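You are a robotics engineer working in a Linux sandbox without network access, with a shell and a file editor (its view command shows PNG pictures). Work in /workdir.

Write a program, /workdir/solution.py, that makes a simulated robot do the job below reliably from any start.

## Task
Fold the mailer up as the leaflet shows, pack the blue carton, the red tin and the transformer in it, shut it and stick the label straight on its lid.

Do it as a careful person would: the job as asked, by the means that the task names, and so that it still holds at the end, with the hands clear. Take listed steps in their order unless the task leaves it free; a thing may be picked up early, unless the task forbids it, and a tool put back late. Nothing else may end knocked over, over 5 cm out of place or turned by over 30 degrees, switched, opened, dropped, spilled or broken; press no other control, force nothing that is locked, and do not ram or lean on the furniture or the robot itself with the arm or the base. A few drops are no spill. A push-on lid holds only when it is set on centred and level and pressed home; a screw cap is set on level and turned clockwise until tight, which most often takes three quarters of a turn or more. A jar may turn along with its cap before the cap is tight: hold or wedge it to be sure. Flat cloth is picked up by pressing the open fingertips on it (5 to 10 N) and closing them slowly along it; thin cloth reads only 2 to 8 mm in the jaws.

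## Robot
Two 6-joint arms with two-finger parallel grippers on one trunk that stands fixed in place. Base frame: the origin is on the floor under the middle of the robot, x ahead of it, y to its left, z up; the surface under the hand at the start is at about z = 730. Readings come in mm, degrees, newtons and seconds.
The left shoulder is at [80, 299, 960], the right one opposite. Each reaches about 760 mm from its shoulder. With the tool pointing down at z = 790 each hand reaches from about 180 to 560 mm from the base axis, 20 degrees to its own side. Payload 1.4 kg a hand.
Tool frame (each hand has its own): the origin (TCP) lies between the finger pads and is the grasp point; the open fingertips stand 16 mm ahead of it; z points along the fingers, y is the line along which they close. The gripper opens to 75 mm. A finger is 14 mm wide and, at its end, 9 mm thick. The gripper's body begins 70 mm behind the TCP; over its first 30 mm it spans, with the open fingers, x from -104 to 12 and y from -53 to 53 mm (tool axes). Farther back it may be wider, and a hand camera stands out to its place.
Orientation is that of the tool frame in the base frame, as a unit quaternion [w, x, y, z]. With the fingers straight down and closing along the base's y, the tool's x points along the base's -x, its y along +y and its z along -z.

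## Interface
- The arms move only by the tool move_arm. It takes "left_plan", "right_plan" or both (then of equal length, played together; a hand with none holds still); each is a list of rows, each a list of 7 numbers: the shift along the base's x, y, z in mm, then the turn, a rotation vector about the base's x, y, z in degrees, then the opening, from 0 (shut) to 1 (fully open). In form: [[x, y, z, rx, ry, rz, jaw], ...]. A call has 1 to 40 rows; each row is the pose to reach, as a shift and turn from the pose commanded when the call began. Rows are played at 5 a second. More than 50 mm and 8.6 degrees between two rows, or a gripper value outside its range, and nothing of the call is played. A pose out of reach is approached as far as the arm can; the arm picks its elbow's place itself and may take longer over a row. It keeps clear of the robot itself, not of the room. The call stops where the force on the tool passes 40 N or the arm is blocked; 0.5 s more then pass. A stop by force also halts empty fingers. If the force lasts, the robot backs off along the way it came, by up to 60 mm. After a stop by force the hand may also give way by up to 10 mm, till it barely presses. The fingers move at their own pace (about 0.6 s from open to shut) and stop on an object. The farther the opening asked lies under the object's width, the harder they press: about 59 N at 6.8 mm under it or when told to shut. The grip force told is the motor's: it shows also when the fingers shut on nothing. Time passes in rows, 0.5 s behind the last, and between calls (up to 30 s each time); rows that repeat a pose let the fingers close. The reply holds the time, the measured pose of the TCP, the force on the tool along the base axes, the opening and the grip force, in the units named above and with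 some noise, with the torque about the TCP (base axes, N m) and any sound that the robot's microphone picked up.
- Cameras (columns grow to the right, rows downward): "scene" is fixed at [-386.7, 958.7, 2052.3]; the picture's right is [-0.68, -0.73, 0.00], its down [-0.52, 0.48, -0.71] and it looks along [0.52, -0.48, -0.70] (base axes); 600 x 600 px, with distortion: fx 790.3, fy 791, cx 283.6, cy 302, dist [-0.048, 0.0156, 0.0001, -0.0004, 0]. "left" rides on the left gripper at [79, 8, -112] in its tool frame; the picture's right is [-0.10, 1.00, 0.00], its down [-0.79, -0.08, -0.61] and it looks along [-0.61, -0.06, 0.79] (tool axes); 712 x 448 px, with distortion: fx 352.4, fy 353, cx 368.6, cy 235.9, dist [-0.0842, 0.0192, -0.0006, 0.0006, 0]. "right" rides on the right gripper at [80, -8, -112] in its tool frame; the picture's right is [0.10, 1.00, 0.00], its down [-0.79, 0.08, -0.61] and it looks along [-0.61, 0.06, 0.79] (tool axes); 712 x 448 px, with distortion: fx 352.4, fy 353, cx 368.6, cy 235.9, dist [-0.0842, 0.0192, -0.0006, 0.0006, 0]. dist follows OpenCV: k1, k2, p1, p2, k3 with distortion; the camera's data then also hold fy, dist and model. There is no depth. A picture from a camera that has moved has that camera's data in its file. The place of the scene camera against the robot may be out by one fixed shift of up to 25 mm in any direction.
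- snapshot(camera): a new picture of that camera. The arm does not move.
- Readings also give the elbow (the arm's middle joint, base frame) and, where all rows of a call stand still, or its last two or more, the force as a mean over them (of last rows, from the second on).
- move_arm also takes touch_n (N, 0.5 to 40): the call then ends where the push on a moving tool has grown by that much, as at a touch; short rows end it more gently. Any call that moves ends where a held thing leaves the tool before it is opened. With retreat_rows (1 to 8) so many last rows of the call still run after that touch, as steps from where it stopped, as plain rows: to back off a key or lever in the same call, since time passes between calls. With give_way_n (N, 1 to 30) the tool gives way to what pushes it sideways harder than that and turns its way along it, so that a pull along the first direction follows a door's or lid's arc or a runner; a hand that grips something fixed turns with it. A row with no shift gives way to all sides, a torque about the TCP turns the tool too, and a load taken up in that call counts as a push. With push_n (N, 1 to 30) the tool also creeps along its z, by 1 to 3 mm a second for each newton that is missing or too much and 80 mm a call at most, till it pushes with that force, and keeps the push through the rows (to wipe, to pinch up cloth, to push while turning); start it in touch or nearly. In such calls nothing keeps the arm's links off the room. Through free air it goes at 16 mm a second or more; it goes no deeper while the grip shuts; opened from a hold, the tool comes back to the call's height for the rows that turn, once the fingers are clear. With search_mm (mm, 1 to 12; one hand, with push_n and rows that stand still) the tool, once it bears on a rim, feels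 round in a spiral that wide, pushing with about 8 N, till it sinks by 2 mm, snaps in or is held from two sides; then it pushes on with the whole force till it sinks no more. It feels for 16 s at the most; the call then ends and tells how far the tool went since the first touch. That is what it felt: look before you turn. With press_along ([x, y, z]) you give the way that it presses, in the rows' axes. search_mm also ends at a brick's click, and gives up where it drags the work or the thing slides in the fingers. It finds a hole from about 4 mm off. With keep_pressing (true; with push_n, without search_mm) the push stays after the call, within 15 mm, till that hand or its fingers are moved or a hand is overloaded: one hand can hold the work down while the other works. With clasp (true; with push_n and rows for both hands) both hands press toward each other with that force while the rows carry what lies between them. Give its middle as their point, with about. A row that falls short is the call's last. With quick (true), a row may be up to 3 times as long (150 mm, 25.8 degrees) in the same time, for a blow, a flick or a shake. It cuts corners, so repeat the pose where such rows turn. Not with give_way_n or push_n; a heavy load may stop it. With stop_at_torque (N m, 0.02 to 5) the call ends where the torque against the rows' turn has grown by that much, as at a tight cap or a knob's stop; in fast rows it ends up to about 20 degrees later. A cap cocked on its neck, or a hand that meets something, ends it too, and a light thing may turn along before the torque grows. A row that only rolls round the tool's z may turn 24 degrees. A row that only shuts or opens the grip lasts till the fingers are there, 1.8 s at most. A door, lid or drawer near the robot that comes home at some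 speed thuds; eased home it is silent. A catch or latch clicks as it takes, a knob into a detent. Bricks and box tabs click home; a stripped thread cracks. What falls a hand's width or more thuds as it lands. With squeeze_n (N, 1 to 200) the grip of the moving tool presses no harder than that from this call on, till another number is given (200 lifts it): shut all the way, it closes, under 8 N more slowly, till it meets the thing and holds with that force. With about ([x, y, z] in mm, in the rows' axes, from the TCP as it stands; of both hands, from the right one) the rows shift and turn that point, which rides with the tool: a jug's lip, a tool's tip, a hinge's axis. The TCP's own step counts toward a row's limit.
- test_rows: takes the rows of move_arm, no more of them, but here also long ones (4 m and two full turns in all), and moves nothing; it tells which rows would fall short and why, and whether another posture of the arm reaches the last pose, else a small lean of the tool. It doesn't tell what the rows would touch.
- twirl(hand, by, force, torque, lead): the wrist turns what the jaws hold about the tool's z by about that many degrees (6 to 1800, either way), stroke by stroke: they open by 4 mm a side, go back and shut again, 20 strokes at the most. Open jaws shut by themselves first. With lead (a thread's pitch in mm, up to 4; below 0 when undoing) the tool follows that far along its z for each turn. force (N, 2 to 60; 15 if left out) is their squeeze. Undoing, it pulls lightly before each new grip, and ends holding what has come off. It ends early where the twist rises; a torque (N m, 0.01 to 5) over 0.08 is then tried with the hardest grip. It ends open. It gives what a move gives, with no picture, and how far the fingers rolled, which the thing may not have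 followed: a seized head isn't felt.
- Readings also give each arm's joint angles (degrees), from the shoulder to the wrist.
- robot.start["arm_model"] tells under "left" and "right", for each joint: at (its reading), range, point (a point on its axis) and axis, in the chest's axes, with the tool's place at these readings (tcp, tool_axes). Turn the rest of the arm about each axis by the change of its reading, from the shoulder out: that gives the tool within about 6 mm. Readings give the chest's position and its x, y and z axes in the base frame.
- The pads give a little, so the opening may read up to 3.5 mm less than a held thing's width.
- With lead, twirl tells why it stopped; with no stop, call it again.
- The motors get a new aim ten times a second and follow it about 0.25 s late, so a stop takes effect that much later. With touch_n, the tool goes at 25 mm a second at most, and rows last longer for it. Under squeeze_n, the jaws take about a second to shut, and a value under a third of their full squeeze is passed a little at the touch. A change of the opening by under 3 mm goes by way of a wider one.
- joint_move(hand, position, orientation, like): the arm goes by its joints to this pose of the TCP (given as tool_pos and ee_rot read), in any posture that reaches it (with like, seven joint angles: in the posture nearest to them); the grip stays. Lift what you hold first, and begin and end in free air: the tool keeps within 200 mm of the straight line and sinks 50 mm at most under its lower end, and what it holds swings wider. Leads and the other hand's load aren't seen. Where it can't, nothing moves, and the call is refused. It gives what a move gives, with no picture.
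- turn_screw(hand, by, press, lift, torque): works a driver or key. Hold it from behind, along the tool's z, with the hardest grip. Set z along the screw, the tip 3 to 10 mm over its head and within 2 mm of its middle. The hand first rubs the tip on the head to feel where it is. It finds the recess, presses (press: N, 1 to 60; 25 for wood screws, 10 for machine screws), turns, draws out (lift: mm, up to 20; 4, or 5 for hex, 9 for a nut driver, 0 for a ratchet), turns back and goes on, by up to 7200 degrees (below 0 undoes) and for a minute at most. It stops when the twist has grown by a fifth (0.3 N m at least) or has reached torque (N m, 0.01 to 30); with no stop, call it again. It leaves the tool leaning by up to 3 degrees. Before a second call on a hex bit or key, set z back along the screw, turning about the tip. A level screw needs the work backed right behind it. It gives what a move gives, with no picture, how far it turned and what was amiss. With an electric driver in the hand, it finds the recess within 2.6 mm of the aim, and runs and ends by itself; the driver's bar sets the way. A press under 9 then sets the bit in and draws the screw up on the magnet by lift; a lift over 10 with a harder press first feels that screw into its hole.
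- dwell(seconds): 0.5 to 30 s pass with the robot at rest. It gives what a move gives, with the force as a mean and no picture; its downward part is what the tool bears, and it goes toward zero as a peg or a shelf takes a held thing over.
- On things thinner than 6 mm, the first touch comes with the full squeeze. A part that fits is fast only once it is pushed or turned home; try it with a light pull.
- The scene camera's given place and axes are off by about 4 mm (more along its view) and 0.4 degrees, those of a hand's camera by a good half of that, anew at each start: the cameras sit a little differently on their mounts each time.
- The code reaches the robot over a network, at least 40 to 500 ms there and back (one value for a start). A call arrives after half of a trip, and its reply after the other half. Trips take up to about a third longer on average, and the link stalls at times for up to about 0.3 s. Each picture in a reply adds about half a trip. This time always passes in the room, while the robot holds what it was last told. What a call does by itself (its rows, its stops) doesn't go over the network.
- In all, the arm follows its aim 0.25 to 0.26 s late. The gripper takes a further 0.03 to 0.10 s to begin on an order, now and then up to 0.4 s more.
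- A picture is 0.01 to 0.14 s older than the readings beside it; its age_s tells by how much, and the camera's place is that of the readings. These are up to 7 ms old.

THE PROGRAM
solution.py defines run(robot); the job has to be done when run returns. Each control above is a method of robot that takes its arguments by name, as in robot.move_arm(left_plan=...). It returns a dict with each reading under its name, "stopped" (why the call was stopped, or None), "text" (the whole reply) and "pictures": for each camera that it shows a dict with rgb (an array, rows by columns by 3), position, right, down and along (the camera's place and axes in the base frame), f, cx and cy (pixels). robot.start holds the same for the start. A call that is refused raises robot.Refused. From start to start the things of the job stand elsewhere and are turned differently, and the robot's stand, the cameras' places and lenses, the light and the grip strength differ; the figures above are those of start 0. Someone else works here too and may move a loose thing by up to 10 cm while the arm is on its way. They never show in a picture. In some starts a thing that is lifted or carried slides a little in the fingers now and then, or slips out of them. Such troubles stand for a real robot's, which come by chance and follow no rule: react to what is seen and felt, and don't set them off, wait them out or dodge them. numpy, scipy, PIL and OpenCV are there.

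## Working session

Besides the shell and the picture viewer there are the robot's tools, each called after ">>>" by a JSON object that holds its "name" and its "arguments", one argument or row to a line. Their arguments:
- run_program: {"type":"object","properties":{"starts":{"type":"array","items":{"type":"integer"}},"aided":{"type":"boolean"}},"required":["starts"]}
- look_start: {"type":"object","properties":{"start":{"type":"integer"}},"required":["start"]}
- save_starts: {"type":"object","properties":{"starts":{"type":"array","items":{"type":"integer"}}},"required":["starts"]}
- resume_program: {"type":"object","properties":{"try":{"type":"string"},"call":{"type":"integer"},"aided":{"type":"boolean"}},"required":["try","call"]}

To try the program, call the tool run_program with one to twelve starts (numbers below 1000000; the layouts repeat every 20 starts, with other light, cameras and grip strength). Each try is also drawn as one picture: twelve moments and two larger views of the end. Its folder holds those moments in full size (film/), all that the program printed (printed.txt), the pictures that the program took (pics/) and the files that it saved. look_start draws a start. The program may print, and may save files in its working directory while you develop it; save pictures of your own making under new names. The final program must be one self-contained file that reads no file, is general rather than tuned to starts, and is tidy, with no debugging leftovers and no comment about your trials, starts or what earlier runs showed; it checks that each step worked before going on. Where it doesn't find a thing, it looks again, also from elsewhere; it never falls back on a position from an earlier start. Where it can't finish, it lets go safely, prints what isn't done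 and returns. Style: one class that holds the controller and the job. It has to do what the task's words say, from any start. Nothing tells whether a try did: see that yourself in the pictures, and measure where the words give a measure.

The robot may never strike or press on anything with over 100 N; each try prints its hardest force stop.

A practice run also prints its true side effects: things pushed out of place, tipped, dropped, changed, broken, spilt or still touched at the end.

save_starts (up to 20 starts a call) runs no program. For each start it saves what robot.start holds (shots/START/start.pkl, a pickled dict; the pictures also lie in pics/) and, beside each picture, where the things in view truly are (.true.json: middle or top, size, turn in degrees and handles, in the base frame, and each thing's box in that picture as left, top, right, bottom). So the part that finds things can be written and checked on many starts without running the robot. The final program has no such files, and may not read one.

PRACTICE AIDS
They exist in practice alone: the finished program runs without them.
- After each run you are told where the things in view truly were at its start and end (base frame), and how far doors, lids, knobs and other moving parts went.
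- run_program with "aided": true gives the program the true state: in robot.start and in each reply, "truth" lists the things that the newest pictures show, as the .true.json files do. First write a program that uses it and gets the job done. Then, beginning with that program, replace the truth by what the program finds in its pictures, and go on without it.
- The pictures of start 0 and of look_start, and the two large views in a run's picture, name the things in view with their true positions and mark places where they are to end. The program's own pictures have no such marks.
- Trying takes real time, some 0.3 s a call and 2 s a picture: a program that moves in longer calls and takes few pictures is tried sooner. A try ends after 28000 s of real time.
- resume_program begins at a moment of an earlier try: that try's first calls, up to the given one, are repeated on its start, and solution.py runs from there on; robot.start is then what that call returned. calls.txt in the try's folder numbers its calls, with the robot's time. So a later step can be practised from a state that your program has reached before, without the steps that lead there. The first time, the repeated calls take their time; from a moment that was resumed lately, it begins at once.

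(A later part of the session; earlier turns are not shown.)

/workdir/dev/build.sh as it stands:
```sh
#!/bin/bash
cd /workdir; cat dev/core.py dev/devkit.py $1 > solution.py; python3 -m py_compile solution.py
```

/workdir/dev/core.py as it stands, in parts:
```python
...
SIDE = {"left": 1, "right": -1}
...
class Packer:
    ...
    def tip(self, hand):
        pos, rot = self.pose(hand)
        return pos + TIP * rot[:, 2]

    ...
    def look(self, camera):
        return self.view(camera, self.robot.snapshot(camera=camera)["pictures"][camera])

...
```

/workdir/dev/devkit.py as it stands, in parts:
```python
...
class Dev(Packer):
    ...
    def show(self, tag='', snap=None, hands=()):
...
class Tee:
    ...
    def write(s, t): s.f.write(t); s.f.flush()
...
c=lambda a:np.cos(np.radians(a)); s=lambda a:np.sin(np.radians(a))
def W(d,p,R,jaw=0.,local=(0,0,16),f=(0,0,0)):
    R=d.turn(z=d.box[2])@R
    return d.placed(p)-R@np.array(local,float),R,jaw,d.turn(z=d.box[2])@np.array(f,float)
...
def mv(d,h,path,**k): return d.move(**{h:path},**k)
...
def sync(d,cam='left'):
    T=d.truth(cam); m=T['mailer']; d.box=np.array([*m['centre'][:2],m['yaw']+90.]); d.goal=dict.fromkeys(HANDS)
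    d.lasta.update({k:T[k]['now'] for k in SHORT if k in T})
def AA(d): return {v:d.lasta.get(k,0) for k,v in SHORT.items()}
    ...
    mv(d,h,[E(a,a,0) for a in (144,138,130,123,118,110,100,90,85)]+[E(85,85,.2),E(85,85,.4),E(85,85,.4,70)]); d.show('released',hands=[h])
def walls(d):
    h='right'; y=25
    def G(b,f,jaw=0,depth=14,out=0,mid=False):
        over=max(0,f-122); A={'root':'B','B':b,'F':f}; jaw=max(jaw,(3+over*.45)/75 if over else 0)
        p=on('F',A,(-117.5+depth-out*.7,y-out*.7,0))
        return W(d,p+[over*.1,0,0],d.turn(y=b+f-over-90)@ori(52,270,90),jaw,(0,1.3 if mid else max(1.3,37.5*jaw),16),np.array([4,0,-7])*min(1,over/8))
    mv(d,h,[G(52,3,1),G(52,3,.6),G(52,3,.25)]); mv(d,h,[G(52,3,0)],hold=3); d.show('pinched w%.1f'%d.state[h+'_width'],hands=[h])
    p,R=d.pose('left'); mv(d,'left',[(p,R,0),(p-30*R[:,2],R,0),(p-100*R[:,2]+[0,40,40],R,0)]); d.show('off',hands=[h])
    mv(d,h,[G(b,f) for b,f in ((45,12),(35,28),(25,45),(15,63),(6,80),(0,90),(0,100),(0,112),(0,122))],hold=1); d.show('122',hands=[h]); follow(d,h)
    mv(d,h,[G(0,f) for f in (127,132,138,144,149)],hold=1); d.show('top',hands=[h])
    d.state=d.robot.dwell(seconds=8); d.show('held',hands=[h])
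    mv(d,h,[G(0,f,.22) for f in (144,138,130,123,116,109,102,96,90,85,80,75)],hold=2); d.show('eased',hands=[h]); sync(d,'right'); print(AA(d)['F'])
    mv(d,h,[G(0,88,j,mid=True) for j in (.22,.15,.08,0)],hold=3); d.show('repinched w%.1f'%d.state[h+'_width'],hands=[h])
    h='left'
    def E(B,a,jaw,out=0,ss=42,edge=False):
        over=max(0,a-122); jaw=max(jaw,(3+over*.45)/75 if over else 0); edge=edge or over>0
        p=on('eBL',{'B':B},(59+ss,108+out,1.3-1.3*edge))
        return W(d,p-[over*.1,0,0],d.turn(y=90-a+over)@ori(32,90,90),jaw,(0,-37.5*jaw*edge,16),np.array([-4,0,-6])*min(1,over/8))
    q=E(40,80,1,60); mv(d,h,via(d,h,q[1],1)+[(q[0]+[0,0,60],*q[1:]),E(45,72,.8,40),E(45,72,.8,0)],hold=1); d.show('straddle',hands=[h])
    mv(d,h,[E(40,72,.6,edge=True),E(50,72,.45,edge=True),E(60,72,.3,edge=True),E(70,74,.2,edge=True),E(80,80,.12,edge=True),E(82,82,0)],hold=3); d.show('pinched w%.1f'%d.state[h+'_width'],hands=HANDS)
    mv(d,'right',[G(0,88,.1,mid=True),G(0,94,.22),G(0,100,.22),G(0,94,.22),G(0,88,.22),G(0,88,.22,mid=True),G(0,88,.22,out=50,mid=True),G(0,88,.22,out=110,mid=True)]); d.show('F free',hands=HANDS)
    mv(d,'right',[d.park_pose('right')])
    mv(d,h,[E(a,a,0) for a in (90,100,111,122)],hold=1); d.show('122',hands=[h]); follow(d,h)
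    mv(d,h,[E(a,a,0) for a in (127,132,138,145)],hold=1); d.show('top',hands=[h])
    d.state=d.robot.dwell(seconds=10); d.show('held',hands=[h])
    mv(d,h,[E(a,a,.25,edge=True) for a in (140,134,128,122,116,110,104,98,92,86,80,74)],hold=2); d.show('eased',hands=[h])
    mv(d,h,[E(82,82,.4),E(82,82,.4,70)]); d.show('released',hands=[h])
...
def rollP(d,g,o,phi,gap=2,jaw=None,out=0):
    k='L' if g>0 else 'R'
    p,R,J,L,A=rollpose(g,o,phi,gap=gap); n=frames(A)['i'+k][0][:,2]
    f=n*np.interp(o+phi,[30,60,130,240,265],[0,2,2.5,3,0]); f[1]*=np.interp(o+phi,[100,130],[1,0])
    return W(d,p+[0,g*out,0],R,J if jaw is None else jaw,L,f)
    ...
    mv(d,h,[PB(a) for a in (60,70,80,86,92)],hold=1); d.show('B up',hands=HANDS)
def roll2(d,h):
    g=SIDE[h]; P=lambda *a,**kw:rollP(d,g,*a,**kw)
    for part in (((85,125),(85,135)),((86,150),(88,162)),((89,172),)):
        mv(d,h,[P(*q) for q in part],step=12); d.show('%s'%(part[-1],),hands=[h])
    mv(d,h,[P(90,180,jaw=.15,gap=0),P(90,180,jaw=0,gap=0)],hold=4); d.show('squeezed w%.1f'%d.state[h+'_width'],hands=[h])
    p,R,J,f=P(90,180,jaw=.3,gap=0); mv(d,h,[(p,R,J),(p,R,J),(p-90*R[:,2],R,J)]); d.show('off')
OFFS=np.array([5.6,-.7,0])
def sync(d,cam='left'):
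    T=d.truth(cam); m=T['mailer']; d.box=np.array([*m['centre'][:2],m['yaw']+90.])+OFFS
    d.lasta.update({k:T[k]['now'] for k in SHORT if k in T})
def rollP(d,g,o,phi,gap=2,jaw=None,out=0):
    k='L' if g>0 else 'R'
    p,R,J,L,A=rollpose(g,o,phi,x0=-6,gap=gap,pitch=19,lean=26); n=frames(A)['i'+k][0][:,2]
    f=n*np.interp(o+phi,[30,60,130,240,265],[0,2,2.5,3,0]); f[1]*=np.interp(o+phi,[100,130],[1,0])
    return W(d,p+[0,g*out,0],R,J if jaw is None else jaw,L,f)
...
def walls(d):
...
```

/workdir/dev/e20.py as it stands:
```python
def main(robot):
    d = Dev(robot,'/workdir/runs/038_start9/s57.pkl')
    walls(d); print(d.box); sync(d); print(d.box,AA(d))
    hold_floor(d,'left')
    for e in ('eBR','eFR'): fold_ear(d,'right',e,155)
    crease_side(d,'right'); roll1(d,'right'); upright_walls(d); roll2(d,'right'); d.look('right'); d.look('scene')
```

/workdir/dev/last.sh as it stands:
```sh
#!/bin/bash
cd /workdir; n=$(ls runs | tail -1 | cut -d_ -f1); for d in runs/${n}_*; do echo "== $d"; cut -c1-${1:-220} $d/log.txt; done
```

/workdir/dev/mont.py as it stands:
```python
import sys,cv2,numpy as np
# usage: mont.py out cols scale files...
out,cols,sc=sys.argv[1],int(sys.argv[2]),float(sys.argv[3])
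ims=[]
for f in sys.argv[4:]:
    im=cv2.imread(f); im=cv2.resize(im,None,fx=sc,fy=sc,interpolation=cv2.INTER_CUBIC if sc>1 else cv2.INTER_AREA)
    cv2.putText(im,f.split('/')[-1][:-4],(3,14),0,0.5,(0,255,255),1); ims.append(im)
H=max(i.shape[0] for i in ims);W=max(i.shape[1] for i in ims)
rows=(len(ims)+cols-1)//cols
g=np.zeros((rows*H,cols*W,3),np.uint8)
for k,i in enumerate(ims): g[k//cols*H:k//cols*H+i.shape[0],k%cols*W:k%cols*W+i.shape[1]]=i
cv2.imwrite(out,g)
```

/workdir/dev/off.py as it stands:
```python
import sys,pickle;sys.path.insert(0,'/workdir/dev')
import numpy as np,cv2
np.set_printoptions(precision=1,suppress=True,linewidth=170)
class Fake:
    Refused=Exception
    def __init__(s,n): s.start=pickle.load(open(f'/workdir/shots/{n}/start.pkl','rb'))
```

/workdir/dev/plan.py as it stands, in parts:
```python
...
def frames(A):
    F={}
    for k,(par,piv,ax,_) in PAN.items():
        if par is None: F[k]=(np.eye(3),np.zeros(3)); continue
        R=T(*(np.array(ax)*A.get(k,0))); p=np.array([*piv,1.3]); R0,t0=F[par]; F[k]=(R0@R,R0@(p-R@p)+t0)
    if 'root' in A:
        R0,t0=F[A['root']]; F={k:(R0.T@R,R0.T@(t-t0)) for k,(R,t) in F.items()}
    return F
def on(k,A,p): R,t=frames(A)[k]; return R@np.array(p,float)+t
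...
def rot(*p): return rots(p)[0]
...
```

>>> {"name": "resume_program", "arguments": {
  "try": "038_start9",
  "call": 57,
  "aided": true
}}

```text
start 9: the program ran to its end; ended at 122 s after 13 calls; force stops 0; side effects: spares box front is still touched; picture: runs/066_start9/film.png
truly, at the start (base frame, mm): mailer middle [324.0, 65.0, 742.0], turned -90.0 degrees; blue carton middle [545.0, 303.0, 752.0], turned 91.0 degrees; mailer inside top [328.0, 65.0, 744.0], turned -90.0 degrees; red tin middle [370.0, 329.0, 751.0], turned -144.0 degrees; transformer middle [545.0, 369.0, 752.0], turned 177.0 degrees; label middle [492.0, -210.0, 816.0], turned -90.0 degrees; mailer right front ear middle [237.0, -51.0, 742.0], turned to -0.0 degrees (shut 90.0, open 0.0); mailer right outer wall middle [324.0, -58.0, 742.0], turned to 0.0 degrees (shut 90.0, open 0.0); mailer right wall top middle [324.0, -90.0, 742.0], turned to -0.0 degrees (shut 90.0, open 0.0); mailer right inner wall middle [324.0, -122.0, 742.0], turned to -0.0 degrees (shut 90.0, open 0.0); mailer left inner wall middle [324.0, 252.0, 742.0], turned to -0.0 degrees (shut 90.0, open 0.0); mailer front wall middle [236.0, 65.0, 742.0], turned to 0.0 degrees (shut 90.0, open 0.0); mailer left wall top middle [324.0, 220.0, 742.0], turned to -0.0 degrees (shut 90.0, open 0.0); mailer right back ear middle [411.0, -51.0, 742.0], turned to 0.0 degrees (shut 90.0, open 0.0); mailer left outer wall middle [324.0, 187.0, 742.0], turned to 0.0 degrees (shut 90.0, open 0.0); packing board middle [394.0, 65.0, 735.0], turned -90.0 degrees
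truly, at the end (base frame, mm): mailer middle [330.0, 65.0, 742.0], turned -90.0 degrees; blue carton middle [545.0, 303.0, 752.0], turned 91.0 degrees; mailer inside top [334.0, 65.0, 744.0], turned -90.0 degrees; red tin middle [370.0, 329.0, 751.0], turned -144.0 degrees; transformer middle [545.0, 369.0, 752.0], turned 177.0 degrees; label middle [492.0, -210.0, 816.0], turned -90.0 degrees; mailer front wall middle [270.0, 65.0, 771.0], turned to 87.1 degrees (shut 90.0, open 0.0); mailer left front ear middle [253.0, 175.0, 769.0], turned to -39.9 degrees (shut 90.0, open 0.0); mailer left lid wing middle [479.0, 169.0, 817.0], turned to 0.6 degrees (shut 90.0, open 0.0); mailer right front ear middle [254.0, -45.0, 769.0], turned to -39.9 degrees (shut 90.0, open 0.0); mailer left back ear middle [411.0, 182.0, 760.0], turned to -0.1 degrees (shut 90.0, open 0.0); mailer left outer wall middle [330.0, 188.0, 743.0], turned to 0.0 degrees (shut 90.0, open 0.0); packing board middle [394.0, 65.0, 735.0], turned -90.0 degrees; mailer back wall middle [412.0, 65.0, 761.0], turned to 39.7 degrees (shut 90.0, open 0.0); mailer right outer wall middle [331.0, -57.0, 743.0], turned to 0.2 degrees (shut 90.0, open 0.0); mailer left wall top middle [330.0, 220.0, 743.0], turned to -0.0 degrees (shut 90.0, open 0.0)
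truly, parts that move: mailer right front ear turns from 90 (shut) to 0 (open) degrees: -0 at the start, -74.8 to -0 on the way, -39.9 at the end; mailer right outer wall turns from 90 (shut) to 0 (open) degrees: 0 at the start, 0 to 1.1 on the way, 0.2 at the end; mailer right wall top turns from 90 (shut) to 0 (open) degrees: -0 at the start, -0 to -0 on the way, -0 at the end; mailer right inner wall turns from 90 (shut) to 0 (open) degrees: -0 at the start, -0 to -0 on the way, -0 at the end; mailer left inner wall turns from 90 (shut) to 0 (open) degrees: -0 at the start, -0 to -0 on the way, -0 at the end; mailer front wall turns from 90 (shut) to 0 (open) degrees: 0 at the start, 0 to 160 on the way, 87.1 at the end; mailer left wall top turns from 90 (shut) to 0 (open) degrees: -0 at the start, -0 to -0 on the way, -0 at the end; mailer right back ear turns from 90 (shut) to 0 (open) degrees: 0 at the start, 0 to 0 on the way, 0 at the end
```

```bash
cd /workdir; dev/last.sh
```

```text
== runs/066_start9
pinched w2.1 #59 M(348,62,789) y0 t52 B=51.3 r err[0.4 0.8 1.3] F[ 0.3 -0.3  0.6]
off #60 M(349,63,789) y0 t52 eFR=-3.5 oL=0.6 oR=1.1 r err[0.1 0.6 0.9] F[ 0.5 -0.3  1.5]
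122 #61 M(328,66,743) y0 t0 F=119 B=39.8 r err[-4.4 -1.7 -1.4] F[-1.7 -1.2  2.5]
  box [334.   66.   -0.3]
top #62 M(329,66,742) y0 t0 F=138 eFL=-4.8 eFR=-4.9 oR=0.1 r err[ 4.   1.3 -2.2] F[-4.6 -1.6  9.1]
F 14 #63 F=142 eFL=-10.4 eFR=-10.4 r err[ 2.3  2.  -0.5] F[-4.6  0.4 12.5]
F 20 #64 F=144 eFL=-16.5 eFR=-16.5 r err[0.6 2.4 1.5] F[-5.2  0.7 15.6]
F 26 #65 F=147 eFL=-23.2 eFR=-23.2 r err[-1.5  3.3  3.9] F[-7.5  2.1 18.7]
F 30 #66 F=149 eFL=-29.5 eFR=-29.5 r err[-2.6  3.5  5.9] F[-6.7  3.4 20.5]
held #67 M(330,66,742) y0 t0 F=160 eFL=-74.7 eFR=-74.7 r err[-6.7  4.1 10.5] F[-9.3  3.7 18. ]
x #68 
eased #69 M(330,65,742) y0 t0 F=87.1 eFL=-39.9 eFR=-39.9 r err[0.5 0.6 1.2] F[ 1.1  2.1 -1.1]
{'F': 87.1, 'B': 39.7, 'lid': 0.7, 'flap': 0, 'wL': 0.6, 'wR': 0, 'eFL': -39.9, 'eFR': -39.9, 'eBL': -0.1, 'eBR': 0, 'oL': 0.0, 'tL': -0.0, 'iL': 0, 'oR': 0.2, 'tR': 0, 'iR': 0}
real 40 s
```

```bash
cd /workdir
python3 - <<'E'
s=open('dev/devkit.py').read()
i=s.rindex('def walls(d):'); w=s[i:]
w=w.replace("np.array([4,0,-7])*min(1,over/8))","15*np.array([.45,0,-.9])*min(1,over/20))")
open('dev/devkit.py','w').write(s[:i]+w+'''
def roll2(d,h):
    g=SIDE[h]
    def P(o,phi,down=0,**kw):
        p,R,J,f=rollP(d,g,o,phi,**kw); return p-[0,0,down],R,J,f
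    for part in (((85,102,-2),(85,112,-4),(85,125,-5),(85,135,-6)),((86,150,-6),(88,162,-4)),((89,168,-2),(89,173,0))):
        mv(d,h,[P(*q) for q in part],step=12); d.show('%s'%(part[-1],),hands=[h])
    mv(d,h,[P(90,177,2,jaw=.17,gap=0),P(90,180,4,jaw=.12,gap=0),P(90,180,6,jaw=0,gap=0)],hold=4); d.show('squeezed w%.1f'%d.state[h+'_width'],hands=[h])
    p,R,J,f=P(90,180,6,jaw=.3,gap=0); mv(d,h,[(p,R,J),(p,R,J),(p-90*R[:,2],R,J)]); d.show('off')
''')
E
dev/build.sh dev/e20.py
```

```text
(no output)
```

>>> {"name": "resume_program", "arguments": {
  "try": "038_start9",
  "call": 57,
  "aided": true
}}

```text
start 9: the program ran to its end; ended at 249 s after 59 calls; force stops 0; side effects: spares box left back ear is still touched; spares box right inner is still touched; picture: runs/067_start9/film.png
truly, at the start (base frame, mm): mailer middle [324.0, 65.0, 742.0], turned -90.0 degrees; blue carton middle [545.0, 303.0, 752.0], turned 91.0 degrees; mailer inside top [328.0, 65.0, 744.0], turned -90.0 degrees; red tin middle [370.0, 329.0, 751.0], turned -144.0 degrees; transformer middle [545.0, 369.0, 752.0], turned 177.0 degrees; label middle [492.0, -210.0, 816.0], turned -90.0 degrees; mailer right front ear middle [237.0, -51.0, 742.0], turned to -0.0 degrees (shut 90.0, open 0.0); mailer right outer wall middle [324.0, -58.0, 742.0], turned to 0.0 degrees (shut 90.0, open 0.0); mailer right wall top middle [324.0, -90.0, 742.0], turned to -0.0 degrees (shut 90.0, open 0.0); mailer right inner wall middle [324.0, -122.0, 742.0], turned to -0.0 degrees (shut 90.0, open 0.0); mailer left inner wall middle [324.0, 252.0, 742.0], turned to -0.0 degrees (shut 90.0, open 0.0); mailer front wall middle [236.0, 65.0, 742.0], turned to 0.0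 degrees (shut 90.0, open 0.0); mailer left wall top middle [324.0, 220.0, 742.0], turned to -0.0 degrees (shut 90.0, open 0.0); mailer right back ear middle [411.0, -51.0, 742.0], turned to 0.0 degrees (shut 90.0, open 0.0); mailer left outer wall middle [324.0, 187.0, 742.0], turned to 0.0 degrees (shut 90.0, open 0.0); packing board middle [394.0, 65.0, 735.0], turned -90.0 degrees
truly, at the end (base frame, mm): mailer middle [322.0, 65.0, 744.0], turned -90.0 degrees; blue carton middle [545.0, 303.0, 752.0], turned 91.0 degrees; mailer inside top [326.0, 65.0, 746.0], turned -90.0 degrees; red tin middle [370.0, 329.0, 751.0], turned -144.0 degrees; transformer middle [545.0, 369.0, 752.0], turned 177.0 degrees; label middle [492.0, -210.0, 816.0], turned -90.0 degrees; mailer left back ear middle [382.0, 181.0, 771.0], turned to 0.7 degrees (shut 90.0, open 0.0); mailer right inner wall middle [321.0, -38.0, 813.0], turned to 38.3 degrees (shut 90.0, open 0.0); mailer left lid wing middle [383.0, 169.0, 860.0], turned to 0.7 degrees (shut 90.0, open 0.0); mailer right wall top middle [321.0, -63.0, 795.0], turned to 56.2 degrees (shut 90.0, open 0.0); mailer right front ear middle [286.0, -27.0, 774.0], turned to 83.8 degrees (shut 90.0, open 0.0); mailer left outer wall middle [323.0, 187.0, 743.0], turned to 1.0 degrees (shut 90.0, open 0.0); mailer right outer wall middle [321.0, -46.0, 768.0], turned to 51.7 degrees (shut 90.0, open 0.0); mailer left wall top middle [324.0, 220.0, 744.0], turned to 1.0 degrees (shut 90.0, open 0.0); mailer right lid wing middle [383.0, -38.0, 863.0], turned to -1.4 degrees (shut 90.0, open 0.0); mailer left inner wall middle [324.0, 252.0, 744.0], turned to 0.1 degrees (shut 90.0, open 0.0)
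truly, parts that move: mailer right front ear turns from 90 (shut) to 0 (open) degrees: -0 at the start, -17.1 to 163.4 on the way, 83.8 at the end; mailer right outer wall turns from 90 (shut) to 0 (open) degrees: 0 at the start, 0 to 90.4 on the way, 51.7 at the end; mailer right wall top turns from 90 (shut) to 0 (open) degrees: -0 at the start, -0 to 98.8 on the way, 56.2 at the end; mailer right inner wall turns from 90 (shut) to 0 (open) degrees: -0 at the start, -0 to 68.6 on the way, 38.3 at the end; mailer left inner wall turns from 90 (shut) to 0 (open) degrees: -0 at the start, -0 to 0.1 on the way, 0.1 at the end; mailer front wall turns from 90 (shut) to 0 (open) degrees: 0 at the start, 0 to 144.1 on the way, 86.1 at the end; mailer left wall top turns from 90 (shut) to 0 (open) degrees: -0 at the start, -0 to 1.4 on the way, 1 at the end; mailer right back ear turns from 90 (shut) to 0 (open) degrees: 0 at the start, -0.5 to 158.6 on the way, 86.3 at the end
```

```bash
cd /workdir; dev/last.sh 170
```

```text
== runs/067_start9
pinched w2.1 #59 M(348,62,789) y0 t52 B=51.3 r err[0.4 0.8 1.3] F[ 0.3 -0.4  0.6]
off #60 M(349,63,789) y0 t52 eFR=-3.5 oL=0.6 oR=1.1 r err[0.1 0.6 0.9] F[ 0.5 -0.3  1.5]
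122 #61 M(329,67,743) y0 t0 F=119 B=39.9 r err[-5.3 -2.7 -1.5] F[-1.9 -0.2  3. ]
  box [335.   67.   -0.3]
top #62 M(331,66,742) y0 t0 F=141 eFL=-9.1 eFR=-9.3 r err[1.9 2.3 0.7] F[-4.  -0.8 14.3]
held #63 F=144 eFL=-17.1 eFR=-17.1 r err[0.4 2.2 1.7] F[-4.7 -0.3 12.8]
repinched w2.1 #64 M(328,66,743) y0 t1 F=87.9 B=38.7 eFL=-5 eFR=-5.5 oR=0.2 r err[1.7 0.3 0.5] F[ 1.7  1.8 -1.2]
straddle #66 lid=-0.3 l err[ 1.6 -0.5  0.8] F[ 3.1  0.4 -1.5]
pinched w2.5 #67 M(326,66,744) y0 t1 F=88.9 B=78.9 eBL=0.1 l err[2.5 0.2 0. ] F[ 1.4  0.4 -0.7] r err[1.9 1.3 1.1] F[ 0.4 -0.1 -1.6]
F free #68 M(326,65,743) y0 t1 F=85.3 l err[2.5 0.2 0. ] F[ 1.2  0.1 -0.5] r err[-0.7  0.   2. ] F[ 2.1  2.2 -0.7]
122 #70 M(325,64,744) y-1 t1 B=118 l err[ 3.   2.6 -0.8] F[-1.2  1.8  2.8]
  box [332.   64.4  -0.3]
top #71 M(322,64,743) y0 t0 B=133 lid=0.4 eBL=2.1 oL=-1.4 tL=1.4 l err[-1.8 -0.1 -0.9] F[1.6 0.2 6.3]
held #72 M(321,64,743) y0 t0 B=134 eBL=0.6 oL=-0.4 l err[-1.1  0.1 -0.3] F[1.8 0.2 5.7]
repinched w1.9 #73 M(326,66,746) y0 t3 B=85 l err[ 0.9 -0.3 -1.3] F[-2.7 -0.4  0.8]
released #74 M(326,65,742) y0 t0 B=76 l err[-1.3  1.9 -0.5] F[-2.  -1.4  0.7]
[332.   64.4  -0.3]
[331.6  64.3   0. ] {'F': 84.7, 'B': 76.0, 'lid': 0.2, 'flap': 0, 'wL': 0.7, 'wR': 0, 'eFL': -5.0, 'eFR': -5.5, 'eBL': 1.2, 'eBR': 0, 'oL': 0.1, 'tL': 1.1, 'iL': -0.0, 'o
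  hold [-42.7  49.4   1.5] [-1.5, 1.5, 27.1]
held #77  l err[ 1.7 -2.4 -0.8] F[-1.5  1.5 27.1]
at #78 wR=0.7 r err[ 1.1 -1.6 -0.1] F[ 2.9 -0.8 -0.2]
eBR 45 #79 eBR=48.3 r err[ 0.3 -0.9  0.7] F[ 3.2 -1.1 -2. ]
eBR 90 #80 B=74.2 eBR=96.3 r err[ 1.9 -2.2 -1.3] F[ 0.7 -0.9 -2. ]
eBR 155 #81 B=68.1 eBR=159 r err[-3.1  0.5 -2.3] F[-1.9 -2.2  2. ]
rel #83 eBR=81.5 r err[ 0.  -0.6  1.3] F[ 1.   0.8 -1.4]
at #84 eFR=-4.7 r err[ 0.5  0.7 -0.6] F[-1.4 -1.2  2.3]
eFR 45 #85 F=85.9 eFR=50.6 r err[ 0.7 -0.3  0.8] F[-0.3 -1.2  1.6]
eFR 90 #86 F=88.1 eFR=95.2 r err[ 0.6 -1.  -1.2] F[-1.  -2.   0.4]
eFR 155 #87 F=84.2 eFR=163 r err[ 6.   0.2 -0.5] F[-0.6 -1.7  1.5]
rel #89 F=82.7 eFR=83.8 r err[-2.   0.7  1.6] F[-1.1  0.6 -1.5]
first #96 M(327,65,742) y0 t0 oR=7.4 tR=6.5 iR=6 r err[ 0.9 -3.3 -0.2] F[-0.5 -4.3 -2.2]
down #97 oR=0 tR=0.8 iR=0.9
second #98 oR=7.9 tR=43.7 iR=14.8 r err[0.7 2.1 0.3] F[-1.6 -2.4  1.4]
back #99 oR=0.6 tR=19.9 iR=1.2 r err[ 1.1  0.5 -0.3] F[ 2.1  1.7 -1.3]
under #100 tR=20.6 r err[ 1.2  3.6 -0. ] F[-1.3 -3.1  2.2]
(60, 40) #101 oR=51.8 tR=48.7 iR=10.2 r err[-0.4 -2.3 -1.2] F[ 2.  -2.5  1.3]
(85, 55) #102 eFR=87.8 eBR=85.7 oR=81.3 tR=51.1 r err[ 0.1  0.1 -1. ] F[ 0.1 -0.2  3.4]
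(85, 90) #103 M(327,64,742) y0 t0 eFR=89.9 eBR=98.6 oR=90.4 tR=49.9 iR=35 r err[ 1.3 -3.4 -2. ] F[1.4 0.7 3. ]
before F #104 iR=35.8 l err[-0.3 -1.1 -1.3] F[-0.7 -0.6  2.2]
F up #105 F=88.5 l err[ 3.1 -0.4  0.1] F[-2.5  1.2  0.9] r err[ 1.4 -3.3 -1.7] F[ 0.4 -0.4  3.9]
straddle #107 F=87.1 eBR=97.4 iR=37.3 l err[ 0.3 -0.2  1.7] F[ 2.1  0.2 -1.4]
pinched w1.5 #108 M(325,64,743) y2 t0 wR=-1 eBL=-1.7 eBR=89.6 tR=51.6 iR=36.4 l err[3.2 0.2 0.8] F[1.9 0.5 1.4] r err[ 1.5 -2.2 -0.9] F[ 0.6 -0.7  2.9]
   ! #109 stopped in row 4 (right hand): the held thing left the tool
(85, 135, -6) #110 M(330,63,742) y5 t0 F=86 eBL=-4.4 oR=88.6 tR=96.4 iR=33.3 r err[-4.7  2.7  0.3] F[ 1.4 -0.5  1.8]
(88, 162, -4) #111 M(329,64,742) y3 t0 eBL=-2.8 oR=90.2 tR=98.8 iR=58.7 r err[-2.6 -1.1 -1.4] F[-1.  -2.7  3.6]
(89, 173, 0) #112 M(329,65,743) y3 t0 oR=89.4 iR=61.6 r err[-2.7 -3.8 -5.7] F[-3.3 -6.9 14.3]
squeezed w20.8 #113 M(329,65,742) y3 t0 oR=90.3 tR=92.2 iR=68.6 r err[ -2.9  -4.8 -10.1] F[-4.4 -7.9 26.4]
off #114 M(322,65,744) y0 t1 eFR=83.8 eBL=0.7 eBR=86.3 oL=1 oR=51.8 tR=56.2 iR=38.4
real 189 s
```

```bash
cd /workdir
cat >> dev/devkit.py <<'E'
def closeP(d,g,phi,lam,u,gap=1,jaw=None,o=89,x0=-6,pitch=19,f=2.5):
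    k='L' if g>0 else 'R'; t=min(95,phi-35); A={'o'+k:o,'t'+k:t,'i'+k:phi-t}
    R=rot(-pitch,g*lam,0); tip=on('i'+k,A,(x0,g*(158.5+u),-4.2)); tip[2]=max(tip[2],62.4-u*c(180-phi)+4.2*s(180-phi)) if phi>155 else tip[2]
    dy=94.3+gap-g*tip[1]
    w=max(0,(dy/c(lam) if lam>0 else dy*c(lam)-(59.8-tip[2])*s(lam))-3.75); w=min(w,75)
    n=frames(A)['i'+k][0][:,2]*f; n[1]=0
    return W(d,tip,R,w/75 if jaw is None else jaw,(0,-g*(w/2+3.75),12),n)
def roll2(d,h):
    g=SIDE[h]; P=lambda *a,**k:closeP(d,g,*a,**k)
    for part in (((102,27,42),(112,22,43),(124,12,45),(135,3,47)),((146,-5,49),(156,-10,50)),((164,-10,50),(171,-8,49))):
        mv(d,h,[P(*q) for q in part],step=12); d.show('%s w%.1f g%.0f'%(part[-1],d.state[h+'_width'],d.state[h+'_grasp_force']),hands=[h])
    mv(d,h,[P(177,-4,49,gap=-1),P(180,0,49,gap=-2),P(180,0,49,jaw=0)],hold=4); d.show('squeezed w%.1f'%d.state[h+'_width'],hands=[h])
    p,R,J,f=P(180,0,49,jaw=.3,f=0); mv(d,h,[(p,R,.1),(p,R,.15),(p,R,.2),(p,R,J)]); d.show('open'); mv(d,h,[(p-90*R[:,2],R,J)]); d.show('off')
E
cat > dev/e22.py <<'E'
def main(robot):
    d = Dev(robot,'/workdir/runs/067_start9/s108.pkl'); h='right'; b=d.box; sync(d,'right'); print(d.box,AA(d)); d.box=b
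    roll2(d,'right'); d.look('right')
E
dev/build.sh dev/e22.py
```

```text
(no output)
```

>>> {"name": "resume_program", "arguments": {
  "try": "067_start9",
  "call": 108,
  "aided": true
}}

```text
start 9: the program ran to its end; ended at 242 s after 8 calls; force stops 0; side effects: spares box left back ear is still touched; picture: runs/068_start9/film.png
truly, at the start (base frame, mm): mailer middle [324.0, 65.0, 742.0], turned -90.0 degrees; blue carton middle [545.0, 303.0, 752.0], turned 91.0 degrees; mailer inside top [328.0, 65.0, 744.0], turned -90.0 degrees; red tin middle [370.0, 329.0, 751.0], turned -144.0 degrees; transformer middle [545.0, 369.0, 752.0], turned 177.0 degrees; label middle [492.0, -210.0, 816.0], turned -90.0 degrees; mailer right front ear middle [237.0, -51.0, 742.0], turned to -0.0 degrees (shut 90.0, open 0.0); mailer right outer wall middle [324.0, -58.0, 742.0], turned to 0.0 degrees (shut 90.0, open 0.0); mailer right wall top middle [324.0, -90.0, 742.0], turned to -0.0 degrees (shut 90.0, open 0.0); mailer right inner wall middle [324.0, -122.0, 742.0], turned to -0.0 degrees (shut 90.0, open 0.0); mailer left inner wall middle [324.0, 252.0, 742.0], turned to -0.0 degrees (shut 90.0, open 0.0); mailer front wall middle [236.0, 65.0, 742.0], turned to 0.0 degrees (shut 90.0, open 0.0); mailer left wall top middle [324.0, 220.0, 742.0], turned to -0.0 degrees (shut 90.0, open 0.0); mailer right back ear middle [411.0, -51.0, 742.0], turned to 0.0 degrees (shut 90.0, open 0.0); mailer left outer wall middle [324.0, 187.0, 742.0], turned to 0.0 degrees (shut 90.0, open 0.0); packing board middle [394.0, 65.0, 735.0], turned -90.0 degrees
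truly, at the end (base frame, mm): mailer middle [341.0, 56.0, 744.0], turned -81.0 degrees; blue carton middle [545.0, 303.0, 752.0], turned 91.0 degrees; mailer inside top [345.0, 57.0, 745.0], turned -81.0 degrees; red tin middle [370.0, 329.0, 751.0], turned -144.0 degrees; transformer middle [545.0, 369.0, 752.0], turned 177.0 degrees; label middle [492.0, -210.0, 816.0], turned -90.0 degrees; mailer left back ear middle [384.0, 181.0, 770.0], turned to -8.6 degrees (shut 90.0, open 0.0); mailer left lid wing middle [383.0, 170.0, 859.0], turned to 0.6 degrees (shut 90.0, open 0.0); mailer left outer wall middle [321.0, 177.0, 743.0], turned to 1.0 degrees (shut 90.0, open 0.0); mailer right front ear middle [295.0, -68.0, 773.0], turned to -5.3 degrees (shut 90.0, open 0.0); mailer left wall top middle [315.0, 209.0, 743.0], turned to 0.9 degrees (shut 90.0, open 0.0); mailer left inner wall middle [310.0, 241.0, 743.0], turned to 0.0 degrees (shut 90.0, open 0.0); mailer front wall middle [278.0, 46.0, 772.0], turned to 80.7 degrees (shut 90.0, open 0.0); mailer back wall middle [399.0, 66.0, 773.0], turned to 90.1 degrees (shut 90.0, open 0.0); mailer right lid wing middle [409.0, -34.0, 862.0], turned to 19.7 degrees (shut 90.0, open 0.0); mailer lid middle [400.0, 68.0, 859.0], turned to -1.4 degrees (shut 90.0, open 0.0)
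truly, parts that move: mailer right front ear turns from 90 (shut) to 0 (open) degrees: -0 at the start, -17 to -0 on the way, -5.3 at the end; mailer right outer wall turns from 90 (shut) to 0 (open) degrees: 0 at the start, 0 to 1.1 on the way, 0.2 at the end; mailer right wall top turns from 90 (shut) to 0 (open) degrees: -0 at the start, -0 to -0 on the way, -0 at the end; mailer right inner wall turns from 90 (shut) to 0 (open) degrees: -0 at the start, -0 to -0 on the way, -0 at the end; mailer left inner wall turns from 90 (shut) to 0 (open) degrees: -0 at the start, -0 to -0 on the way, 0 at the end; mailer front wall turns from 90 (shut) to 0 (open) degrees: 0 at the start, 0 to 144.1 on the way, 80.7 at the end; mailer left wall top turns from 90 (shut) to 0 (open) degrees: -0 at the start, -0 to 1.4 on the way, 0.9 at the end; mailer right back ear turns from 90 (shut) to 0 (open) degrees: 0 at the start, -0.5 to 0 on the way, -0.5 at the end
```

```bash
cd /workdir; dev/last.sh 270
```

```text
== runs/068_start9
RESYNC right
[337.6  59.3   5. ] {'F': 84.7, 'B': 90.0, 'lid': 0.9, 'flap': 0, 'wL': 0.6, 'wR': -1.0, 'eFL': -3.5, 'eFR': 89.9, 'eBL': -4.2, 'eBR': 89.6, 'oL': 1.1, 'tL': 0.9, 'iL': 0.0, 'oR': 90.4, 'tR': 51.6, 'iR': 36.4}
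(135, 3, 47) w42.8 g4 #110 M(330,63,744) y3 t1 eFR=-4.5 eBL=-2.5 eBR=-0.5 oR=0.2 tR=-0 iR=-0 r err[ 3.  24.5  3.2] F[ -1.  -10.8   0.8]
(156, -10, 50) w37.5 g0 #111 M(341,56,744) y9 t1 F=80.7 eFR=-5.3 eBL=-8.7 r err[-0.7  2.6 -0.3] F[-0.8 -1.2  0.5]
(171, -8, 49) w24.7 g0 #112  r err[-0.8  2.   1.3] F[ 2.1  2.3 -0.6]
squeezed w0.2 #113  r err[-0.2  1.   1.1] F[0.  2.6 0.2]
open #114 
off #115 lid=-1.4 wR=19.7
real 18 s
```

```bash
cd /workdir; dev/build.sh dev/e20.py
```

```text
(no output)
```

>>> {"name": "resume_program", "arguments": {
  "try": "038_start9",
  "call": 57,
  "aided": true
}}

```text
start 9: the program ran to its end; ended at 251 s after 61 calls; force stops 0; side effects: spares box left back ear is still touched; picture: runs/069_start9/film.png
truly, at the start (base frame, mm): mailer middle [324.0, 65.0, 742.0], turned -90.0 degrees; blue carton middle [545.0, 303.0, 752.0], turned 91.0 degrees; mailer inside top [328.0, 65.0, 744.0], turned -90.0 degrees; red tin middle [370.0, 329.0, 751.0], turned -144.0 degrees; transformer middle [545.0, 369.0, 752.0], turned 177.0 degrees; label middle [492.0, -210.0, 816.0], turned -90.0 degrees; mailer right front ear middle [237.0, -51.0, 742.0], turned to -0.0 degrees (shut 90.0, open 0.0); mailer right outer wall middle [324.0, -58.0, 742.0], turned to 0.0 degrees (shut 90.0, open 0.0); mailer right wall top middle [324.0, -90.0, 742.0], turned to -0.0 degrees (shut 90.0, open 0.0); mailer right inner wall middle [324.0, -122.0, 742.0], turned to -0.0 degrees (shut 90.0, open 0.0); mailer left inner wall middle [324.0, 252.0, 742.0], turned to -0.0 degrees (shut 90.0, open 0.0); mailer front wall middle [236.0, 65.0, 742.0], turned to 0.0 degrees (shut 90.0, open 0.0); mailer left wall top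 middle [324.0, 220.0, 742.0], turned to -0.0 degrees (shut 90.0, open 0.0); mailer right back ear middle [411.0, -51.0, 742.0], turned to 0.0 degrees (shut 90.0, open 0.0); mailer left outer wall middle [324.0, 187.0, 742.0], turned to 0.0 degrees (shut 90.0, open 0.0); packing board middle [394.0, 65.0, 735.0], turned -90.0 degrees
truly, at the end (base frame, mm): mailer middle [332.0, 64.0, 743.0], turned -88.0 degrees; blue carton middle [545.0, 303.0, 752.0], turned 91.0 degrees; mailer inside top [336.0, 64.0, 744.0], turned -88.0 degrees; red tin middle [370.0, 329.0, 751.0], turned -144.0 degrees; transformer middle [545.0, 369.0, 752.0], turned 177.0 degrees; label middle [492.0, -210.0, 816.0], turned -90.0 degrees; mailer left back ear middle [386.0, 182.0, 771.0], turned to -1.8 degrees (shut 90.0, open 0.0); mailer left lid wing middle [385.0, 170.0, 860.0], turned to 0.7 degrees (shut 90.0, open 0.0); mailer right inner wall middle [336.0, -37.0, 805.0], turned to 61.6 degrees (shut 90.0, open 0.0); mailer right front ear middle [300.0, -29.0, 772.0], turned to 85.1 degrees (shut 90.0, open 0.0); mailer left outer wall middle [327.0, 187.0, 743.0], turned to 0.1 degrees (shut 90.0, open 0.0); mailer right wall top middle [337.0, -64.0, 792.0], turned to 46.9 degrees (shut 90.0, open 0.0); mailer left wall top middle [325.0, 219.0, 743.0], turned to 0.9 degrees (shut 90.0, open 0.0); mailer right outer wall middle [336.0, -47.0, 765.0], turned to 51.8 degrees (shut 90.0, open 0.0); mailer right lid wing middle [393.0, -37.0, 859.0], turned to 3.4 degrees (shut 90.0, open 0.0); mailer left inner wall middle [324.0, 251.0, 744.0], turned to 0.0 degrees (shut 90.0, open 0.0)
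truly, parts that move: mailer right front ear turns from 90 (shut) to 0 (open) degrees: -0 at the start, -17.4 to 164.2 on the way, 85.1 at the end; mailer right outer wall turns from 90 (shut) to 0 (open) degrees: 0 at the start, 0 to 90.4 on the way, 51.8 at the end; mailer right wall top turns from 90 (shut) to 0 (open) degrees: -0 at the start, -0 to 93.3 on the way, 46.9 at the end; mailer right inner wall turns from 90 (shut) to 0 (open) degrees: -0 at the start, -0 to 110.7 on the way, 61.6 at the end; mailer left inner wall turns from 90 (shut) to 0 (open) degrees: -0 at the start, -0 to -0 on the way, 0 at the end; mailer front wall turns from 90 (shut) to 0 (open) degrees: 0 at the start, 0 to 144.2 on the way, 85.4 at the end; mailer left wall top turns from 90 (shut) to 0 (open) degrees: -0 at the start, -0 to 1.2 on the way, 0.9 at the end; mailer right back ear turns from 90 (shut) to 0 (open) degrees: 0 at the start, -0.5 to 158.4 on the way, 89.5 at the end
```

```bash
cd /workdir; dev/last.sh 170 | tail -16
```

```text
(60, 40) #101 oR=50.4 tR=49.7 iR=10.7 r err[ 0.1 -1.3 -0.9] F[ 0.2 -1.9 -0.8]
(85, 55) #102 eFR=87.5 eBR=85.3 oR=80 tR=52.7 r err[ 1.4  0.3 -0.6] F[-1.6 -1.3  2.8]
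(85, 90) #103 eFR=90.2 eBR=99.1 oR=90.4 tR=51.8 iR=31.3 r err[ 2.2 -3.8 -2.4] F[ 0.5 -0.1  5.8]
before F #104 iR=32.2 l err[-0.6 -1.6 -1.3] F[ 0.  -1.5  1.1]
F up #105 F=88.9 l err[ 2.7 -0.5 -0.3] F[-1.9  0.2  1.2] r err[ 2.3 -3.7 -2. ] F[-0.5 -0.2  5.1]
straddle #107 F=86.8 eFR=89.5 eBR=97.5 iR=35.4 l err[ 0.7 -0.4  1.1] F[ 2.7 -0.3 -0.6]
pinched w1.8 #108 M(326,62,743) y2 t0 wR=-1.2 eBL=-1.4 eBR=89.5 oR=89.6 tR=53.2 l err[2.8 0.3 0.5] F[2.1 0.7 0.1] r err[ 1.1 -2.  -0.9] F[0.1 0.  1.6]
   ! #109 stopped in row 7 (right hand): the held thing left the tool
(135, 3, 47) w42.7 g1 #110 M(330,62,743) y4 t0 F=85.9 eBL=-3.7 oR=88 tR=79.7 iR=59.7 r err[ 1.1  1.7 -0.3] F[-1.7 -3.1  1.2]
(156, -10, 50) w35.7 g1 #111 M(329,62,742) y4 t0 oR=90.4 tR=93.3 iR=64.7 r err[ 1.8  1.1 -1.3] F[-2.1 -3.   2.4]
   ! #112 stopped in row 2 (right hand): the held thing left the tool
(171, -8, 49) w25.7 g8 #113 M(330,63,743) y3 t0 eBL=-2.1 eBR=90.2 oR=89.2 tR=70.6 iR=100 r err[ 1.   1.3 -0.6] F[-0.6  0.3  2. ]
squeezed w8.7 #114 M(332,66,743) y1 t0 eBL=-0.4 oR=89.9 tR=69.3 iR=111 r err[ 2.4 -0.7 -2.5] F[ 1.6  4.6 11.3]
open #115 M(332,64,743) y2 t0 eBL=-1.8 eBR=89.5 iR=107
off #116 wR=3.4
real 188 s
```

```bash
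cd /workdir; ls runs/012_start9/pics | head -50; ls runs/069_start9/pics; cat dev/geo.py | head -30; python3 dev/mont.py pics/m.png 2 1.0 $(ls runs/069_start9/pics/*.png | tail -2)
```

```text
098_left.json
098_left.png
149_right.json
149_right.png
150_scene.json
150_scene.png
import sys,pickle;sys.path.insert(0,'/workdir/dev')
from off import *
from core import *
T=Packer.turn
c=lambda a:np.cos(np.radians(a)); s=lambda a:np.sin(np.radians(a))
def tool_spheres(jaw):
    S=[]
    for sg in(-1,1):
        y=sg*37.5*jaw
        for z,x0,th in((12,-7,7.5),(5,-13,8),(-3,-21,10),(-13,-31,13),(-25,-43,16),(-38,-55,19),(-52,-85,23)):
            r=th/2
            for x in np.linspace(x0+r,7-r,int((7-x0)/th)+1): S.append((x,y+sg*r,z,r))
    n=len(S)
    for x in np.linspace(-89,-3,5):
        for y in np.linspace(-38,38,4): S.append((x,y,-80,16))
    for z in(-110,-130): S.append((-44,0,z,33))
    S+= [(88,0,-127,19),(60,0,-115,8),(35,0,-105,8),(10,0,-100,10)]
    return np.array(S),n
def spheres(p,h,q,jaw=0.):
    pos,rot,P,A=p.chain(h,q)
    S,n=tool_spheres(jaw); out=[np.c_[pos+S[:,:3]@rot.T,S[:,3]]]; lab=['finger']*n+['body']*20+['wrist']*2+['cam']*4
    def add(a,b,r,k,name):
        out.append(np.c_[np.linspace(a,b,k),np.full(k,r)]); lab.extend([name]*k)
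    W=pos+rot@np.array([-44,0,-166.]); u=p.unit(P[4]-W)
    add(W+15*rot[:,2],W-5*rot[:,2],32,2,'wrist')
    add(W+45*u,W+80*u,31,3,'motor')
    add(W+60*u,P[3]+10*u,28,3,'link4')
    add(P[3]-12*A[3],P[3]+12*A[3],34,2,'j5')
    add(P[3],P[2],30,8,'fore')
    return np.vstack(out),labls: cannot access 'runs/012_start9/pics': No such file or directory
```

View /workdir/pics/m.png

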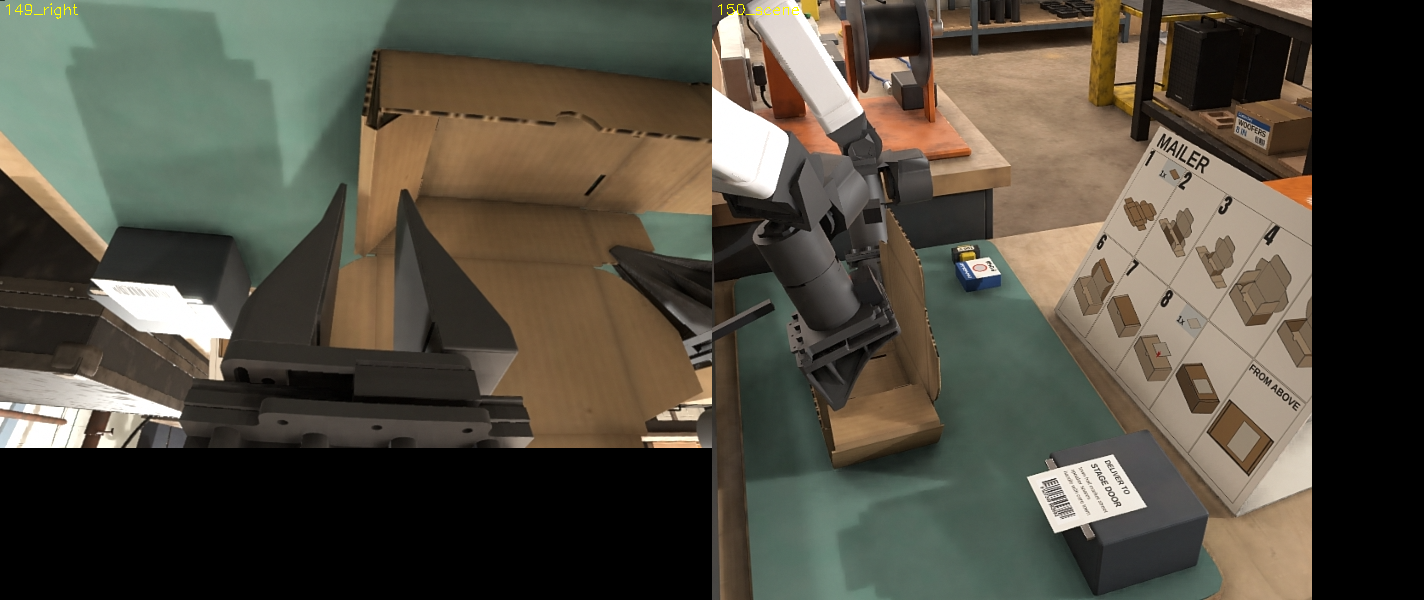

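```bash
cd /workdir; cat dev/off.py; ls -d runs/*/pics | head -20; ls runs/019_start3 runs/019_start3/pics 2>/dev/null| head -50
```

```text
import sys,pickle;sys.path.insert(0,'/workdir/dev')
import numpy as np,cv2
np.set_printoptions(precision=1,suppress=True,linewidth=170)
class Fake:
    Refused=Exception
    def __init__(s,n): s.start=pickle.load(open(f'/workdir/shots/{n}/start.pkl','rb'))
runs/002_start1/pics
runs/003_start9/pics
runs/004_start9/pics
runs/005_start4/pics
runs/005_start9/pics
runs/006_start9/pics
runs/007_start9/pics
runs/008_start9/pics
runs/009_start9/pics
runs/010_start9/pics
runs/011_start9/pics
runs/013_start9/pics
runs/014_start9/pics
runs/016_start9/pics
runs/017_start9/pics
runs/018_start9/pics
runs/019_start3/pics
runs/020_start3/pics
runs/021_start3/pics
runs/022_start3/pics
runs/019_start3:
cal.pkl
calls.txt
film
film.png
log.txt
pics
printed.txt
solution.py

runs/019_start3/pics:
000_left.json
000_left.png
000_right.json
000_right.png
000_scene.json
000_scene.png
003_left.json
003_left.png
006_left.json
006_left.png
008_left.json
008_left.png
010_left.json
010_left.png
013_left.json
013_left.png
015_left.json
015_left.png
017_left.json
017_left.png
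020_left.json
020_left.png
022_left.json
022_left.png
026_right.json
026_right.png
029_right.json
029_right.png
031_right.json
031_right.png
034_right.json
034_right.png
036_right.json
036_right.png
038_right.json
038_right.png
041_right.json
041_right.png
043_right.json
```

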